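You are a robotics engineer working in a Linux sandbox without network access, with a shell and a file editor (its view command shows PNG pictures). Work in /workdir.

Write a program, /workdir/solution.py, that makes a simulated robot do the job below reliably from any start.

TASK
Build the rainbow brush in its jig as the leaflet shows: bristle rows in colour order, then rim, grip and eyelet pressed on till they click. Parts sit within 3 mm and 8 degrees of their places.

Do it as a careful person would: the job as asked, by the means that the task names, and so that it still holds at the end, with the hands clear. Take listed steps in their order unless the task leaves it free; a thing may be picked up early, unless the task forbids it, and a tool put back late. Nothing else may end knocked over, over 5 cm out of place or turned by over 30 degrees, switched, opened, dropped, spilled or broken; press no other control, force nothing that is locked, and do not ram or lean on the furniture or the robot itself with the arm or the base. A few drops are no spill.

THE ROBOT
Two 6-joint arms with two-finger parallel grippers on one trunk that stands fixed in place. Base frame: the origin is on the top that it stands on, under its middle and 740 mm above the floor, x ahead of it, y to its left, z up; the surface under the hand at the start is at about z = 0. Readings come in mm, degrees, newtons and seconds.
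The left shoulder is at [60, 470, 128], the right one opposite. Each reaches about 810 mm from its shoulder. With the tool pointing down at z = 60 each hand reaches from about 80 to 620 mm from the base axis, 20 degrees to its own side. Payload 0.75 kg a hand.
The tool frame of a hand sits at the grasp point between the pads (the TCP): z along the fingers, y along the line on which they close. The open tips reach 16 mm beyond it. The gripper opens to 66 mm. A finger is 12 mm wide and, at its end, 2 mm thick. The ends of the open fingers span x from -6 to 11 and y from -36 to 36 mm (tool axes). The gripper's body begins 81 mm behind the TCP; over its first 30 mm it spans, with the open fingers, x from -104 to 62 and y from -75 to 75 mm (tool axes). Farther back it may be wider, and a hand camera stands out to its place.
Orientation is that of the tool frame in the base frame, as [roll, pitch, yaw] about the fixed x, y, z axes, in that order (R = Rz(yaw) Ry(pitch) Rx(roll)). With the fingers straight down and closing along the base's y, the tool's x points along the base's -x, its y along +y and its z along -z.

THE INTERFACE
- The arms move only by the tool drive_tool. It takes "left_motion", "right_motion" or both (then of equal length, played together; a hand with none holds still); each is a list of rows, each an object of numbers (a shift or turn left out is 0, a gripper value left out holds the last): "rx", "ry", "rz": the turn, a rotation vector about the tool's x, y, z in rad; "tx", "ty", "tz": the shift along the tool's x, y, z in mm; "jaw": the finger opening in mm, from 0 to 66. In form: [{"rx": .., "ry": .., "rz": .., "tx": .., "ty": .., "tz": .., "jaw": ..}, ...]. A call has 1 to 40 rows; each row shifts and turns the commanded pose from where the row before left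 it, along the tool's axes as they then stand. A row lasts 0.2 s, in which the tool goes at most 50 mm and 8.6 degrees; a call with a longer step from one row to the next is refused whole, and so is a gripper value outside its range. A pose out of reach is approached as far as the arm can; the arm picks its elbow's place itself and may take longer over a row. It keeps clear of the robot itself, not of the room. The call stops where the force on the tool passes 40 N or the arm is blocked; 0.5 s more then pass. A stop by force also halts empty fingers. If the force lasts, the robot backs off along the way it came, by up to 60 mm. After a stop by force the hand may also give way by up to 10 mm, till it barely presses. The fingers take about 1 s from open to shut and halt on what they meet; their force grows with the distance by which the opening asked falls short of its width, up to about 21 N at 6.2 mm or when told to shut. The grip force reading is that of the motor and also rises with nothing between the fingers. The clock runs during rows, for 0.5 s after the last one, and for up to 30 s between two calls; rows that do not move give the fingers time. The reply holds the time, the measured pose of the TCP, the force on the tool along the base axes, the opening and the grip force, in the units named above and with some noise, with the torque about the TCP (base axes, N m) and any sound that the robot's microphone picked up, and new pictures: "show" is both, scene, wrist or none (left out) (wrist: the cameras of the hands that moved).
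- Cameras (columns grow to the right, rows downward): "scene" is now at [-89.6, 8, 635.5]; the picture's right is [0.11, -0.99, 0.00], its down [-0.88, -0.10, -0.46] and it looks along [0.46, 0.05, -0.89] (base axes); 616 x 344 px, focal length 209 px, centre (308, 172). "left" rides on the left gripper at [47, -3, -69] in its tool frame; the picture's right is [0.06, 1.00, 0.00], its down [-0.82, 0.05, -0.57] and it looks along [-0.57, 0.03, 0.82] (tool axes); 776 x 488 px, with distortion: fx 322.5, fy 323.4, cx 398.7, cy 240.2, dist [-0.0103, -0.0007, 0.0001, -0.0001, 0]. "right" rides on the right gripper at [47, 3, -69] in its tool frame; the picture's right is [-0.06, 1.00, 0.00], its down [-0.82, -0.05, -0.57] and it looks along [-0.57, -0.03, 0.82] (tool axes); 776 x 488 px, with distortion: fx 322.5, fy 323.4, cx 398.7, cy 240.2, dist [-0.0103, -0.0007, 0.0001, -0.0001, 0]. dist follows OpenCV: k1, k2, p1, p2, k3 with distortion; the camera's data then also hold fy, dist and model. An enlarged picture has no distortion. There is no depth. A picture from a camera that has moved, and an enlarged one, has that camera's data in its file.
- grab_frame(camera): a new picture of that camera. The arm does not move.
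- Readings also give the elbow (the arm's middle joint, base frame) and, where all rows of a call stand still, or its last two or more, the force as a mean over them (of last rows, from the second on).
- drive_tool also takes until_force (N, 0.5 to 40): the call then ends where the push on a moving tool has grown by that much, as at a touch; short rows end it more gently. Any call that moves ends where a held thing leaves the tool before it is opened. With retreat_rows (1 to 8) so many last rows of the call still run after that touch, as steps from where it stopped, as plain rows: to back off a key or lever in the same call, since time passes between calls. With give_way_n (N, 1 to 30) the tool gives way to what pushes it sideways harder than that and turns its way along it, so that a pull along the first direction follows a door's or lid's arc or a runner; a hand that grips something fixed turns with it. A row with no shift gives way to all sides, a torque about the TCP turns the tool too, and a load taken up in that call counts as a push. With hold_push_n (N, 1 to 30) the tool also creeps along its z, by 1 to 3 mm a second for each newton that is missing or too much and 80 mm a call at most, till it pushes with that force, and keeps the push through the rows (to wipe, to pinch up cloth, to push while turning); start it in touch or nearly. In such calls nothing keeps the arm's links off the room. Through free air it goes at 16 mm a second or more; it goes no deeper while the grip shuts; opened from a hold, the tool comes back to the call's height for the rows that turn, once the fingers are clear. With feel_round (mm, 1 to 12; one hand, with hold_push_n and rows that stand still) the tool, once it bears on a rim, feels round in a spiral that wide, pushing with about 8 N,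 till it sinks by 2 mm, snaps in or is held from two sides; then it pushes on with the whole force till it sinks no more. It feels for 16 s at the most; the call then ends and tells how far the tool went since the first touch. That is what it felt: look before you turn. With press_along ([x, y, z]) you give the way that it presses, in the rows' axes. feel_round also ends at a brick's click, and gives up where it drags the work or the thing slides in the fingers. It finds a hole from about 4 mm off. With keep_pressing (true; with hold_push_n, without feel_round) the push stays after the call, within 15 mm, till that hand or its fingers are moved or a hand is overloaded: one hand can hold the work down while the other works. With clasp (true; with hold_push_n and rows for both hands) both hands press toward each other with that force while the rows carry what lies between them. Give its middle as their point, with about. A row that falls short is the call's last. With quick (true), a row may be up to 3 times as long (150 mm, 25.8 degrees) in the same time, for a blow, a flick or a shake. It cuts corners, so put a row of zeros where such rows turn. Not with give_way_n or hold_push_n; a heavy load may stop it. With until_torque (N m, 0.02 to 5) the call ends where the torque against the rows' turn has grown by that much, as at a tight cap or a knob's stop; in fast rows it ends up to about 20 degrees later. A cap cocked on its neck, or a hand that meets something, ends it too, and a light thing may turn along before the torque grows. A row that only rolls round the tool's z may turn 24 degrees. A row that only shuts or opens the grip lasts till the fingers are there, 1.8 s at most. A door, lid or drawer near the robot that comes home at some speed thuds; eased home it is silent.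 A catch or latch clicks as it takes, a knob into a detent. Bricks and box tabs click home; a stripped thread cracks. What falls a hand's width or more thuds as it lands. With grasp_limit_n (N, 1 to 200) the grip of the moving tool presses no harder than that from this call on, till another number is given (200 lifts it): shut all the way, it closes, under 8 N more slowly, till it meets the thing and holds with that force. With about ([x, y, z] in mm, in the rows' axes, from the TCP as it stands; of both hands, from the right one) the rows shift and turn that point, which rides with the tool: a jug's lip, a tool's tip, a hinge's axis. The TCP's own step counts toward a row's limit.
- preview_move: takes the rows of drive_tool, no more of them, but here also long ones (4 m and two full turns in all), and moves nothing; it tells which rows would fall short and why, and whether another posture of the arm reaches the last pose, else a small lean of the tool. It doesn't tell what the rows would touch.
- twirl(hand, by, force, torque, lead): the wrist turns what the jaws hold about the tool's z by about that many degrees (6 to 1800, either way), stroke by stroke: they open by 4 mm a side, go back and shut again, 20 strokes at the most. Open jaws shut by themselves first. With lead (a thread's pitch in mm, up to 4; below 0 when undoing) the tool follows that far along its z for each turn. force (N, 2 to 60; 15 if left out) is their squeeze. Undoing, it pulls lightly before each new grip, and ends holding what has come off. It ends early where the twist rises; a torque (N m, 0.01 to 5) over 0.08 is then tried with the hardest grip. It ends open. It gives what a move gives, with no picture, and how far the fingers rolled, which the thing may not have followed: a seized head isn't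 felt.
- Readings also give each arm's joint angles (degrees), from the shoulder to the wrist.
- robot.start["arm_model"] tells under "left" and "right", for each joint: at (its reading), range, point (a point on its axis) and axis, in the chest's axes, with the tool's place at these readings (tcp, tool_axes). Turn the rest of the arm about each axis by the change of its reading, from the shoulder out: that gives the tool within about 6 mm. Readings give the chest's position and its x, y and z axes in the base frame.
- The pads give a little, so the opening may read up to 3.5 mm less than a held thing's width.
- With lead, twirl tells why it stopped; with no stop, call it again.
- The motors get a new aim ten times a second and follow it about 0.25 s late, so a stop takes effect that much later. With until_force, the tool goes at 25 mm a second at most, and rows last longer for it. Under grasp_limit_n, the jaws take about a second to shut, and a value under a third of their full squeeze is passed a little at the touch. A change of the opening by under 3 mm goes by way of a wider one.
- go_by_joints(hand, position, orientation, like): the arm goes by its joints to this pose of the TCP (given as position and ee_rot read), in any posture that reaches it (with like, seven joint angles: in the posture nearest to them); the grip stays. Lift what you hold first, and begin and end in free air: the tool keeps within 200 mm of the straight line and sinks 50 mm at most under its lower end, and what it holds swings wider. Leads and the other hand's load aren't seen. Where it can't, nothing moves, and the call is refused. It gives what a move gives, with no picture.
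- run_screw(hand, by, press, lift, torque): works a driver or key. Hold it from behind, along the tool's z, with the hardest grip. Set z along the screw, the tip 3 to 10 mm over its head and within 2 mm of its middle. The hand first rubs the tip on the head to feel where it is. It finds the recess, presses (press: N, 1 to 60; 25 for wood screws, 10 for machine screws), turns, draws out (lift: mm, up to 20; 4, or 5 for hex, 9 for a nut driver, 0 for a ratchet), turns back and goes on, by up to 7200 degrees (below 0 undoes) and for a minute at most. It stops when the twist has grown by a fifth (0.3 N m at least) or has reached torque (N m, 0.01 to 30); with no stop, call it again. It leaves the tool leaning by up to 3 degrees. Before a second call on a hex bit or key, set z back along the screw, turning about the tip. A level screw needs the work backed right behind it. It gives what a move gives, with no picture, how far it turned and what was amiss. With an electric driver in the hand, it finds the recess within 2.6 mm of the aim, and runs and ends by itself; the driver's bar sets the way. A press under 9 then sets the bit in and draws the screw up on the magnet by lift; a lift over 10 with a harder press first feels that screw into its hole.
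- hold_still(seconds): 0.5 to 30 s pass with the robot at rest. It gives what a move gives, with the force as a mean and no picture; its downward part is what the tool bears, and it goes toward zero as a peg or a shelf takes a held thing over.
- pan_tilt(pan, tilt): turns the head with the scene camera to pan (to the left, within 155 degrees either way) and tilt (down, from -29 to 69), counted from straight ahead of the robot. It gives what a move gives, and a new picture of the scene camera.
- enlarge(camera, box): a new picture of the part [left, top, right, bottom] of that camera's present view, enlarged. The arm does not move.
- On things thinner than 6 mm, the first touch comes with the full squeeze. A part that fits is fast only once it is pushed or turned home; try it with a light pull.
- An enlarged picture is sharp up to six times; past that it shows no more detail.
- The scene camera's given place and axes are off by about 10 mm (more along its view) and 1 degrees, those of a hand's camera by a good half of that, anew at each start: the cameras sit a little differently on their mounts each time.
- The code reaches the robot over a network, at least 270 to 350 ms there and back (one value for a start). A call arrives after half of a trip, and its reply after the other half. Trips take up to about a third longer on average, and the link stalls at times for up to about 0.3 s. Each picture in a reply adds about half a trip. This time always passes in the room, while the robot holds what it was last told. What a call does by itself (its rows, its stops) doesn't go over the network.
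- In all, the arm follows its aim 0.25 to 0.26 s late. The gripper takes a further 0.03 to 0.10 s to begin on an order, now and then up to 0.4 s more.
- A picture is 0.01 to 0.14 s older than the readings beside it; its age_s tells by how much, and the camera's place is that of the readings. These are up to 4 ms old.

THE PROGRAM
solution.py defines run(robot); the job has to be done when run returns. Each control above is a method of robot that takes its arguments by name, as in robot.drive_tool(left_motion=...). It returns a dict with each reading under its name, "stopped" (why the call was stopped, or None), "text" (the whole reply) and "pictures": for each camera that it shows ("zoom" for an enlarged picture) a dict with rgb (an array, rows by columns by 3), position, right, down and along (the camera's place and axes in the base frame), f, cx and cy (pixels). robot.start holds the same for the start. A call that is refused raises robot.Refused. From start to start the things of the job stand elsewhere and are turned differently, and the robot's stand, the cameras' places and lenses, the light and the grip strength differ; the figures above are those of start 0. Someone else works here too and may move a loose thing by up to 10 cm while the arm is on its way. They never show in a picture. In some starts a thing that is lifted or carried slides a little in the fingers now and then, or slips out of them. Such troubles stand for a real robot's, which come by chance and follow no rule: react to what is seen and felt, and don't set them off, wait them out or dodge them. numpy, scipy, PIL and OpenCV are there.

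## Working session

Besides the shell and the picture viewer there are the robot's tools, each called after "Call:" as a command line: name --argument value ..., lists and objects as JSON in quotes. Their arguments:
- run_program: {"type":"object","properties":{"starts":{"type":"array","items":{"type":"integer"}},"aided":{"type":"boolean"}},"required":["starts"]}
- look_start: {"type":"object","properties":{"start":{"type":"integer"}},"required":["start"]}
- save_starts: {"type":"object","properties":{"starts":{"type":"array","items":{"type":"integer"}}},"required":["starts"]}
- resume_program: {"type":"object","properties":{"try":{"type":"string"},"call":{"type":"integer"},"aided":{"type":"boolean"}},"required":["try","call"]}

Start 0 reads:
time_s: 0.0
left_position: [283.1, 212.7, 283.2]
left_ee_rot: [179.2, -0.7, 179.8]
left_force: [-0.4, -0.4, -0.6]
left_wrist_torque: [-0.01, -0.02, 0.02]
left_opening: 66.0
left_gripper_force: 0.1
left_joint angles: [49.0, -2.0, 0.0, 81.8, 0.1, 101.3, 48.8]
left_elbow: [92.0, 433.0, 430.1]
right_position: [286.5, -8.7, 214.9]
right_ee_rot: [-178.8, -0.7, -179.5]
right_force: [0.5, 0.6, -0.2]
right_wrist_torque: [-0.01, 0.01, -0.01]
right_opening: 66.0
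right_gripper_force: 0.1
right_joint angles: [63.8, 37.9, 0.0, 35.3, 0.2, 108.1, 63.3]
right_elbow: [161.8, -262.1, 328.1]
chest position: [-0.0, 0.0, 127.8]
chest axes: [[1.0, 0.0, 0.0], [0.0, 1.0, 0.0], [0.0, 0.0, 1.0]]
head pan, tilt: [6.5, 62.4]
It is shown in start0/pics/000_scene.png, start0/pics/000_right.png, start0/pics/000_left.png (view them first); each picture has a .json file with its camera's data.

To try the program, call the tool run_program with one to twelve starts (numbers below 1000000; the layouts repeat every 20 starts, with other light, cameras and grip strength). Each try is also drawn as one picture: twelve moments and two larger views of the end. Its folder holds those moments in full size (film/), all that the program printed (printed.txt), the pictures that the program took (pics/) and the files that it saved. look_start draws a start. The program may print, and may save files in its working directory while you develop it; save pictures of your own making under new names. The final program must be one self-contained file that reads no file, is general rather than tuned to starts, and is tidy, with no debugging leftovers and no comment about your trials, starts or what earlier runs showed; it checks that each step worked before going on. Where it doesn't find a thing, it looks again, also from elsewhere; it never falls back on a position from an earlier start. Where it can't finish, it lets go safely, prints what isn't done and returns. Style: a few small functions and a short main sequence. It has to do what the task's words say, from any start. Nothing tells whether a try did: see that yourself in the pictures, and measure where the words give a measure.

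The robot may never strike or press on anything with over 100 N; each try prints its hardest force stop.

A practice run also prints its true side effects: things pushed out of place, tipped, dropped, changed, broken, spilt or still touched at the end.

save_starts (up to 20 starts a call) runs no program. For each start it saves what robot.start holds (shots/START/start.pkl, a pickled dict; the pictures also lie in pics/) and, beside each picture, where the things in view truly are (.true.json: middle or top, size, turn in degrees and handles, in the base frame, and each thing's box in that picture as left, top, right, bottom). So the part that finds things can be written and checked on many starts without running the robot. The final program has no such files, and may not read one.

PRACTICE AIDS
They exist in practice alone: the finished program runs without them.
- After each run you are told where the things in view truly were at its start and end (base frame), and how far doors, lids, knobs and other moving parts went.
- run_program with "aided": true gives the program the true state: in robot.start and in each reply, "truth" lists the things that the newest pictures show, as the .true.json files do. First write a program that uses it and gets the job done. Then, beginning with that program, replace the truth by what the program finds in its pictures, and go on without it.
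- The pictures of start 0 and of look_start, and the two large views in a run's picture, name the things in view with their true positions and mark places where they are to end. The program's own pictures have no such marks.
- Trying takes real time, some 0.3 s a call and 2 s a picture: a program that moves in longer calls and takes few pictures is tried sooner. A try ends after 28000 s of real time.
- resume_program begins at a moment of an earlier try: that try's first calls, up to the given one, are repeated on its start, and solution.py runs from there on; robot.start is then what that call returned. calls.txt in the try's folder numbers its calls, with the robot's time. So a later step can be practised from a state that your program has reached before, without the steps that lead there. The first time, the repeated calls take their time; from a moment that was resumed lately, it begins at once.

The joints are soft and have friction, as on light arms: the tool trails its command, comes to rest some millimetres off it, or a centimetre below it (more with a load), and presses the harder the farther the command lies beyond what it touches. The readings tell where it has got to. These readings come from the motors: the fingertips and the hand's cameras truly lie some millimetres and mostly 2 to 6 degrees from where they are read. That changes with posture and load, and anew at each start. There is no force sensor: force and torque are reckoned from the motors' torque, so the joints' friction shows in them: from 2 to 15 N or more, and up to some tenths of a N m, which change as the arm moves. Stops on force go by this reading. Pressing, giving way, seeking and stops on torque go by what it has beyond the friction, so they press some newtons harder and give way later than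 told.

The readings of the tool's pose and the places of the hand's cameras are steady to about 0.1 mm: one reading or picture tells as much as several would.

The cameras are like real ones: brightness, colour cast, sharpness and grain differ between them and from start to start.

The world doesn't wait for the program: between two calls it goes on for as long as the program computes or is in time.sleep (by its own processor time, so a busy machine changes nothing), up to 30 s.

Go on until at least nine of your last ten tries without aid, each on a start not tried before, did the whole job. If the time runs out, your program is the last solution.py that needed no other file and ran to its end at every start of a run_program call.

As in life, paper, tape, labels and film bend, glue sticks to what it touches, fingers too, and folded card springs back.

```bash
cd /workdir; ls -laR . | head -50; for f in start0/pics/*.json; do echo $f; cat $f; echo; done; nproc; free -g; python3 -c "import cv2, scipy, numpy; print(cv2.__version__, scipy.__version__, numpy.__version__)"
```

```text
.:
total 16
drwxr-xr-x  4 agent agent 4096 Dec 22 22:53 .
drwxr-xr-x 22 root  root  4096 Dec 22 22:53 ..
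drwxr-xr-x  2 agent agent 4096 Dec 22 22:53 pics
drwxr-xr-x  3 agent agent 4096 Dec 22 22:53 start0

./pics:
total 8
drwxr-xr-x 2 agent agent 4096 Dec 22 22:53 .
drwxr-xr-x 4 agent agent 4096 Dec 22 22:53 ..

./start0:
total 12
drwxr-xr-x 3 agent agent 4096 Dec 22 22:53 .
drwxr-xr-x 4 agent agent 4096 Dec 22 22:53 ..
drwxr-xr-x 2 agent agent 4096 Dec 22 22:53 pics

./start0/pics:
total 1164
drwxr-xr-x 2 agent agent   4096 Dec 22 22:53 .
drwxr-xr-x 3 agent agent   4096 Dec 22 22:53 ..
-rw-r--r-- 1 agent agent    275 Jan  1  1970 000_left.json
-rw-r--r-- 1 agent agent 403238 Jan  1  1970 000_left.png
-rw-r--r-- 1 agent agent    275 Jan  1  1970 000_right.json
-rw-r--r-- 1 agent agent 459824 Jan  1  1970 000_right.png
-rw-r--r-- 1 agent agent    192 Jan  1  1970 000_scene.json
-rw-r--r-- 1 agent agent 302432 Jan  1  1970 000_scene.png
start0/pics/000_left.json
{"position": [237.3, 209.0, 352.4], "right": [-0.0584, 0.9982, 0.0149], "down": [0.8239, 0.0398, 0.5653], "along": [0.5638, 0.0453, -0.8247], "f": 322.5, "cx": 398.7, "cy": 240.2, "fy": 323.4, "dist": [-0.0103, -0.0007, 0.0001, -0.0001, 0], "model": "radial", "age_s": 0.042}
start0/pics/000_right.json
{"position": [241.0, -5.0, 283.7], "right": [0.0491, 0.9986, -0.0215], "down": [0.8239, -0.0283, 0.5661], "along": [0.5647, -0.0455, -0.824], "f": 322.5, "cx": 398.7, "cy": 240.2, "fy": 323.4, "dist": [-0.0103, -0.0007, 0.0001, -0.0001, 0], "model": "radial", "age_s": 0.042}
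start0/pics/000_scene.json
{"position": [-89.6, 8.0, 635.5], "right": [0.1128, -0.9936, 0.0], "down": [-0.8804, -0.0999, -0.4636], "along": [0.4606, 0.0523, -0.886], "f": 209.3, "cx": 308.0, "cy": 172.0, "age_s": 0.024}
2
               total        used        free      shared  buff/cache   available
Mem:               3           0           3           0           0           3
Swap:              0           0           0
4.12.0 1.16.1 2.3.5
```

View /workdir/start0/pics/000_scene.png

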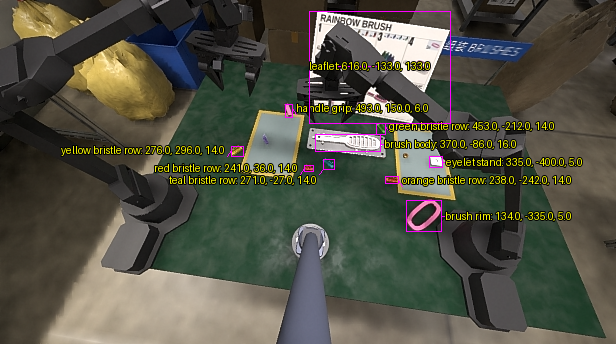

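View /workdir/start0/pics/000_right.png

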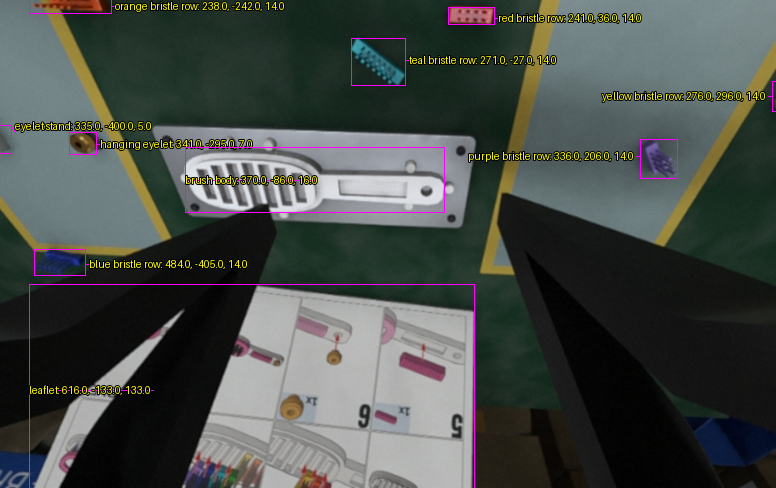

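View /workdir/start0/pics/000_left.png

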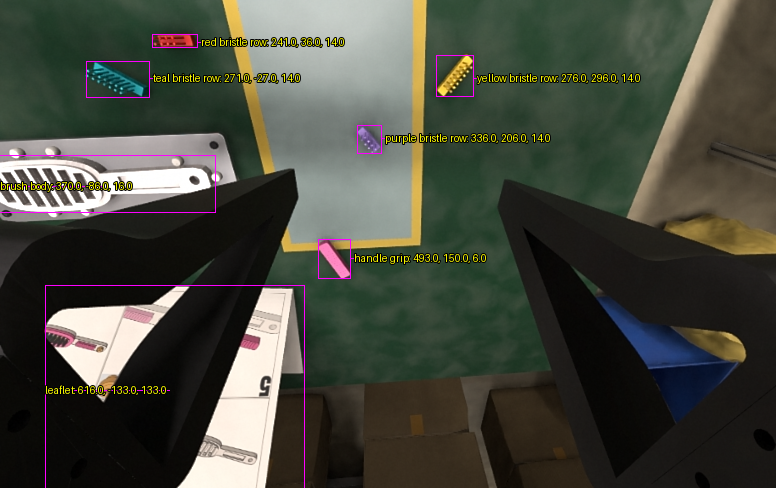

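Call:
save_starts --starts '[0,1,2,3,4,5,6,7,8,9,10,11,12,13,14,15,16,17,18,19]'

```text
shots/0: start.pkl, pics/000_scene.true.json, pics/000_right.true.json, pics/000_left.true.json
shots/1: start.pkl, pics/000_scene.true.json, pics/000_right.true.json, pics/000_left.true.json
shots/2: start.pkl, pics/000_scene.true.json, pics/000_right.true.json, pics/000_left.true.json
shots/3: start.pkl, pics/000_scene.true.json, pics/000_right.true.json, pics/000_left.true.json
shots/4: start.pkl, pics/000_scene.true.json, pics/000_right.true.json, pics/000_left.true.json
shots/5: start.pkl, pics/000_scene.true.json, pics/000_right.true.json, pics/000_left.true.json
shots/6: start.pkl, pics/000_scene.true.json, pics/000_right.true.json, pics/000_left.true.json
shots/7: start.pkl, pics/000_scene.true.json, pics/000_right.true.json, pics/000_left.true.json
shots/8: start.pkl, pics/000_scene.true.json, pics/000_right.true.json, pics/000_left.true.json
shots/9: start.pkl, pics/000_scene.true.json, pics/000_right.true.json, pics/000_left.true.json
shots/10: start.pkl, pics/000_scene.true.json, pics/000_right.true.json, pics/000_left.true.json
shots/11: start.pkl, pics/000_scene.true.json, pics/000_right.true.json, pics/000_left.true.json
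shots/12: start.pkl, pics/000_scene.true.json, pics/000_right.true.json, pics/000_left.true.json
shots/13: start.pkl, pics/000_scene.true.json, pics/000_right.true.json, pics/000_left.true.json
shots/14: start.pkl, pics/000_scene.true.json, pics/000_right.true.json, pics/000_left.true.json
shots/15: start.pkl, pics/000_scene.true.json, pics/000_right.true.json, pics/000_left.true.json
shots/16: start.pkl, pics/000_scene.true.json, pics/000_right.true.json, pics/000_left.true.json
shots/17: start.pkl, pics/000_scene.true.json, pics/000_right.true.json, pics/000_left.true.json
shots/18: start.pkl, pics/000_scene.true.json, pics/000_right.true.json, pics/000_left.true.json
shots/19: start.pkl, pics/000_scene.true.json, pics/000_right.true.json, pics/000_left.true.json
```

```bash
cd /workdir; ls -R shots/0; cat shots/0/pics/000_scene.true.json; echo; cat shots/0/pics/000_right.true.json; echo; python3 -c "
import pickle,numpy as np
d=pickle.load(open('shots/0/start.pkl','rb'))
def show(d,ind=0):
    for k,v in d.items():
        if isinstance(v,dict):
            print(' '*ind+str(k)+':'); show(v,ind+2)
        elif isinstance(v,np.ndarray) and v.size>20: print(' '*ind+str(k),v.shape,v.dtype)
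        else: print(' '*ind+str(k),repr(v))
show(d)
"; pip list 2>/dev/null; which gcc g++ cc
```

```text
shots/0:
pics
start.pkl

shots/0/pics:
000_left.json
000_left.png
000_left.true.json
000_right.json
000_right.png
000_right.true.json
000_scene.json
000_scene.png
000_scene.true.json
{"time_s": 0.0, "things": [{"name": "red bristle row", "centre": [241.0, 36.0, 14.0], "size": [9.0, 29.0, 28.0], "yaw": 180.0, "tilt": 0, "foot_top_z": [0.0, 28.0], "box": [304, 165, 313, 171]}, {"name": "orange bristle row", "centre": [238.0, -242.0, 14.0], "size": [9.0, 37.0, 28.0], "yaw": 178.0, "tilt": 0, "foot_top_z": [0.0, 28.0], "box": [385, 176, 398, 183]}, {"name": "yellow bristle row", "centre": [276.0, 296.0, 14.0], "size": [9.0, 42.0, 28.0], "yaw": 49.0, "tilt": 0, "foot_top_z": [0.0, 28.0], "box": [231, 146, 243, 156]}, {"name": "green bristle row", "centre": [453.0, -212.0, 14.0], "size": [9.0, 44.0, 28.0], "yaw": -57.0, "tilt": 0, "foot_top_z": [0.0, 28.0], "box": [376, 123, 385, 134]}, {"name": "teal bristle row", "centre": [271.0, -27.0, 14.0], "size": [9.0, 42.0, 28.0], "yaw": 146.0, "tilt": 0, "foot_top_z": [0.0, 28.0], "box": [323, 159, 334, 169]}, {"name": "blue bristle row", "centre": [484.0, -405.0, 14.0], "size": [9.0, 37.0, 28.0], "yaw": 165.0, "tilt": 0, "foot_top_z": [0.0, 28.0]}, {"name": "purple bristle row", "centre": [336.0, 206.0, 14.0], "size": [9.0, 29.0, 28.0], "yaw": -51.0, "tilt": 0, "foot_top_z": [0.0, 28.0]}, {"name": "brush rim", "centre": [134.0, -335.0, 5.0], "size": [124.0, 58.0, 9.0], "yaw": 134.0, "tilt": 0, "foot_top_z": [0.0, 9.0], "box": [406, 200, 441, 231]}, {"name": "handle grip", "centre": [493.0, 150.0, 6.0], "size": [60.0, 15.0, 11.0], "yaw": -155.0, "tilt": 0, "foot_top_z": [0.0, 11.0], "box": [285, 104, 292, 117]}, {"name": "hanging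 eyelet", "centre": [341.0, -295.0, 7.0], "size": [18.0, 18.0, 14.0], "yaw": 63.0, "tilt": 0, "foot_top_z": [0.0, 14.0]}, {"name": "brush body", "centre": [370.0, -86.0, 16.0], "size": [232.0, 58.0, 16.0], "yaw": -90.0, "tilt": 0, "foot_top_z": [8.0, 24.0], "box": [315, 134, 380, 151]}, {"name": "leaflet", "centre": [616.0, -133.0, 133.0], "size": [420.0, 193.0, 265.0], "yaw": -96.0, "tilt": 0, "foot_top_z": [0.0, 265.0], "box": [309, 11, 450, 123]}, {"name": "eyelet stand", "centre": [335.0, -400.0, 5.0], "size": [36.0, 36.0, 10.0], "yaw": -90.0, "tilt": 0, "foot_top_z": [0.0, 10.0], "box": [429, 156, 442, 167]}]}
{"time_s": 0.0, "things": [{"name": "red bristle row", "centre": [241.0, 36.0, 14.0], "size": [9.0, 29.0, 28.0], "yaw": 180.0, "tilt": 0, "foot_top_z": [0.0, 28.0], "box": [448, 7, 494, 24]}, {"name": "orange bristle row", "centre": [238.0, -242.0, 14.0], "size": [9.0, 37.0, 28.0], "yaw": 178.0, "tilt": 0, "foot_top_z": [0.0, 28.0], "box": [29, -9, 111, 13]}, {"name": "yellow bristle row", "centre": [276.0, 296.0, 14.0], "size": [9.0, 42.0, 28.0], "yaw": 49.0, "tilt": 0, "foot_top_z": [0.0, 28.0], "box": [772, 81, 802, 111]}, {"name": "green bristle row", "centre": [453.0, -212.0, 14.0], "size": [9.0, 44.0, 28.0], "yaw": -57.0, "tilt": 0, "foot_top_z": [0.0, 28.0]}, {"name": "teal bristle row", "centre": [271.0, -27.0, 14.0], "size": [9.0, 42.0, 28.0], "yaw": 146.0, "tilt": 0, "foot_top_z": [0.0, 28.0], "box": [351, 38, 405, 85]}, {"name": "blue bristle row", "centre": [484.0, -405.0, 14.0], "size": [9.0, 37.0, 28.0], "yaw": 165.0, "tilt": 0, "foot_top_z": [0.0, 28.0], "box": [34, 249, 85, 275]}, {"name": "purple bristle row", "centre": [336.0, 206.0, 14.0], "size": [9.0, 29.0, 28.0], "yaw": -51.0, "tilt": 0, "foot_top_z": [0.0, 28.0], "box": [640, 139, 677, 178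]}, {"name": "brush rim", "centre": [134.0, -335.0, 5.0], "size": [124.0, 58.0, 9.0], "yaw": 134.0, "tilt": 0, "foot_top_z": [0.0, 9.0]}, {"name": "handle grip", "centre": [493.0, 150.0, 6.0], "size": [60.0, 15.0, 11.0], "yaw": -155.0, "tilt": 0, "foot_top_z": [0.0, 11.0]}, {"name": "hanging eyelet", "centre": [341.0, -295.0, 7.0], "size": [18.0, 18.0, 14.0], "yaw": 63.0, "tilt": 0, "foot_top_z": [0.0, 14.0], "box": [69, 132, 96, 154]}, {"name": "brush body", "centre": [370.0, -86.0, 16.0], "size": [232.0, 58.0, 16.0], "yaw": -90.0, "tilt": 0, "foot_top_z": [8.0, 24.0], "box": [185, 147, 444, 212]}, {"name": "leaflet", "centre": [616.0, -133.0, 133.0], "size": [420.0, 193.0, 265.0], "yaw": -96.0, "tilt": 0, "foot_top_z": [0.0, 265.0], "box": [29, 284, 474, 498]}, {"name": "eyelet stand", "centre": [335.0, -400.0, 5.0], "size": [36.0, 36.0, 10.0], "yaw": -90.0, "tilt": 0, "foot_top_z": [0.0, 10.0], "box": [-6, 125, 11, 153]}]}
stopped None
text 'time_s: 0.0\nleft_position: [283.1, 212.7, 283.2]\nleft_ee_rot: [179.2, -0.7, 179.8]\nleft_force: [-0.4, -0.4, -0.6]\nleft_wrist_torque: [-0.01, -0.02, 0.02]\nleft_opening: 66.0\nleft_gripper_force: 0.1\nleft_joint angles: [49.0, -2.0, 0.0, 81.8, 0.1, 101.3, 48.8]\nleft_elbow: [92.0, 433.0, 430.1]\nright_position: [286.5, -8.7, 214.9]\nright_ee_rot: [-178.8, -0.7, -179.5]\nright_force: [0.5, 0.6, -0.2]\nright_wrist_torque: [-0.01, 0.01, -0.01]\nright_opening: 66.0\nright_gripper_force: 0.1\nright_joint angles: [63.8, 37.9, 0.0, 35.3, 0.2, 108.1, 63.3]\nright_elbow: [161.8, -262.1, 328.1]\nchest position: [-0.0, 0.0, 127.8]\nchest axes: [[1.0, 0.0, 0.0], [0.0, 1.0, 0.0], [0.0, 0.0, 1.0]]\nhead pan, tilt: [6.5, 62.4]'
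time_s 0.0
left_position [283.1, 212.7, 283.2]
left_ee_rot [179.2, -0.7, 179.8]
left_force [-0.4, -0.4, -0.6]
left_wrist_torque [-0.01, -0.02, 0.02]
left_opening 66.0
left_gripper_force 0.1
left_joint angles [49.0, -2.0, 0.0, 81.8, 0.1, 101.3, 48.8]
left_elbow [92.0, 433.0, 430.1]
right_position [286.5, -8.7, 214.9]
right_ee_rot [-178.8, -0.7, -179.5]
right_force [0.5, 0.6, -0.2]
right_wrist_torque [-0.01, 0.01, -0.01]
right_opening 66.0
right_gripper_force 0.1
right_joint angles [63.8, 37.9, 0.0, 35.3, 0.2, 108.1, 63.3]
right_elbow [161.8, -262.1, 328.1]
chest position [-0.0, 0.0, 127.8]
chest axes [[1.0, 0.0, 0.0], [0.0, 1.0, 0.0], [0.0, 0.0, 1.0]]
head pan, tilt [6.5, 62.4]
pictures:
  scene:
    position array([-89.6,   8. , 635.5])
    right array([ 0.1128, -0.9936,  0.    ])
    down array([-0.8804, -0.0999, -0.4636])
    along array([ 0.4606,  0.0523, -0.886 ])
    f 209.3
    cx 308.0
    cy 172.0
    age_s 0.024
    rgb (344, 616, 3) uint8
  right:
    position array([241. ,  -5. , 283.7])
    right array([ 0.0491,  0.9986, -0.0215])
    down array([ 0.8239, -0.0283,  0.5661])
    along array([ 0.5647, -0.0455, -0.824 ])
    f 322.5
    cx 398.7
    cy 240.2
    fy 323.4
    dist array([-0.0103, -0.0007,  0.0001, -0.0001,  0.    ])
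    model 'radial'
    age_s 0.042
    rgb (488, 776, 3) uint8
  left:
    position array([237.3, 209. , 352.4])
    right array([-0.0584,  0.9982,  0.0149])
    down array([0.8239, 0.0398, 0.5653])
    along array([ 0.5638,  0.0453, -0.8247])
    f 322.5
    cx 398.7
    cy 240.2
    fy 323.4
    dist array([-0.0103, -0.0007,  0.0001, -0.0001,  0.    ])
    model 'radial'
    age_s 0.042
    rgb (488, 776, 3) uint8
arm_model:
  left:
    at [49.04, -1.95, 0.0, 81.77, 0.05, 101.33, 48.82]
    range [[-175.0, 175.0], [-104.0, 70.0], [0.0, 0.0], [2.0, 178.0], [-175.0, 175.0], [-105.0, 126.0], [-175.0, 175.0]]
    point [[60.0, 470.0, -48.0], [60.0, 470.0, 0.0], [60.0, 470.0, 0.0], [92.3, 432.8, 301.9], [221.3, 284.1, 337.2], [285.9, 209.8, 354.9], [284.4, 211.3, 250.2]]
    axis [[0.0, 0.0, -1.0], [0.7552, 0.6555, 0.0], [0.0, 0.0, 0.0], [0.7552, 0.6555, 0.0], [-0.6452, 0.7433, -0.1768], [0.7553, 0.6554, -0.0009], [0.0138, -0.0145, 0.9998]]
    slides [False, False, False, False, False, False, False]
    tcp [283.2, 212.7, 155.2]
    tool_axes [[-0.9999, 0.0033, 0.0131], [0.0035, 0.9999, 0.0145], [-0.013, 0.0145, -0.9998]]
  right:
    at [63.77, 37.94, 0.0, 35.31, 0.15, 108.15, 63.28]
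    range [[-175.0, 175.0], [-104.0, 70.0], [0.0, 0.0], [2.0, 178.0], [-175.0, 175.0], [-105.0, 126.0], [-175.0, 175.0]]
    point [[60.0, -470.0, -48.0], [60.0, -470.0, 0.0], [60.0, -470.0, 0.0], [162.3, -262.4, 200.0], [247.0, -90.6, 257.6], [289.3, -4.7, 286.4], [287.9, -6.9, 181.7]]
    axis [[0.0, 0.0, 1.0], [-0.897, 0.442, 0.0], [0.0, 0.0, 0.0], [-0.897, 0.442, 0.0], [0.4233, 0.859, 0.2881], [-0.8973, 0.4413, 0.0025], [-0.0131, -0.0209, -0.9997]]
    slides [False, False, False, False, False, False, False]
    tcp [286.7, -8.9, 86.7]
    tool_axes [[-0.9999, -0.0083, 0.0125], [-0.0086, 0.9997, -0.0208], [-0.0123, -0.0209, -0.9997]]which: no gcc in (/usr/local/sbin:/usr/local/bin:/usr/sbin:/usr/bin:/sbin:/bin)
which: no g++ in (/usr/local/sbin:/usr/local/bin:/usr/sbin:/usr/bin:/sbin:/bin)
which: no cc in (/usr/local/sbin:/usr/local/bin:/usr/sbin:/usr/bin:/sbin:/bin)
```

Call:
look_start --start 1

```text
time_s: 0.0
left_position: [286.7, 208.9, 305.1]
left_ee_rot: [179.1, -0.7, -180.0]
left_force: [-0.2, -0.7, 1.0]
left_wrist_torque: [0.0, 0.0, 0.01]
left_opening: 65.9
left_gripper_force: 0.0
left_joint angles: [49.1, 0.0, 0.0, 75.1, 0.0, 106.0, 49.0]
left_elbow: [99.1, 425.1, 427.9]
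right_position: [331.4, -116.9, 215.5]
right_ee_rot: [-178.9, -0.9, -179.5]
right_force: [0.1, -0.2, -0.5]
right_wrist_torque: [0.01, -0.02, 0.0]
right_opening: 65.9
right_gripper_force: 0.0
right_joint angles: [52.4, 18.3, 0.0, 67.6, 0.1, 95.4, 51.9]
right_elbow: [152.0, -350.0, 394.0]
chest position: [-0.1, -0.0, 128.1]
chest axes: [[1.0, 0.0, 0.0], [0.0, 1.0, 0.0], [0.0, 0.0, 1.0]]
head pan, tilt: [-7.3, 64.6]
pictures: runs/002_start1/pics/000_scene.png, runs/002_start1/pics/000_right.png, runs/002_start1/pics/000_left.png
```

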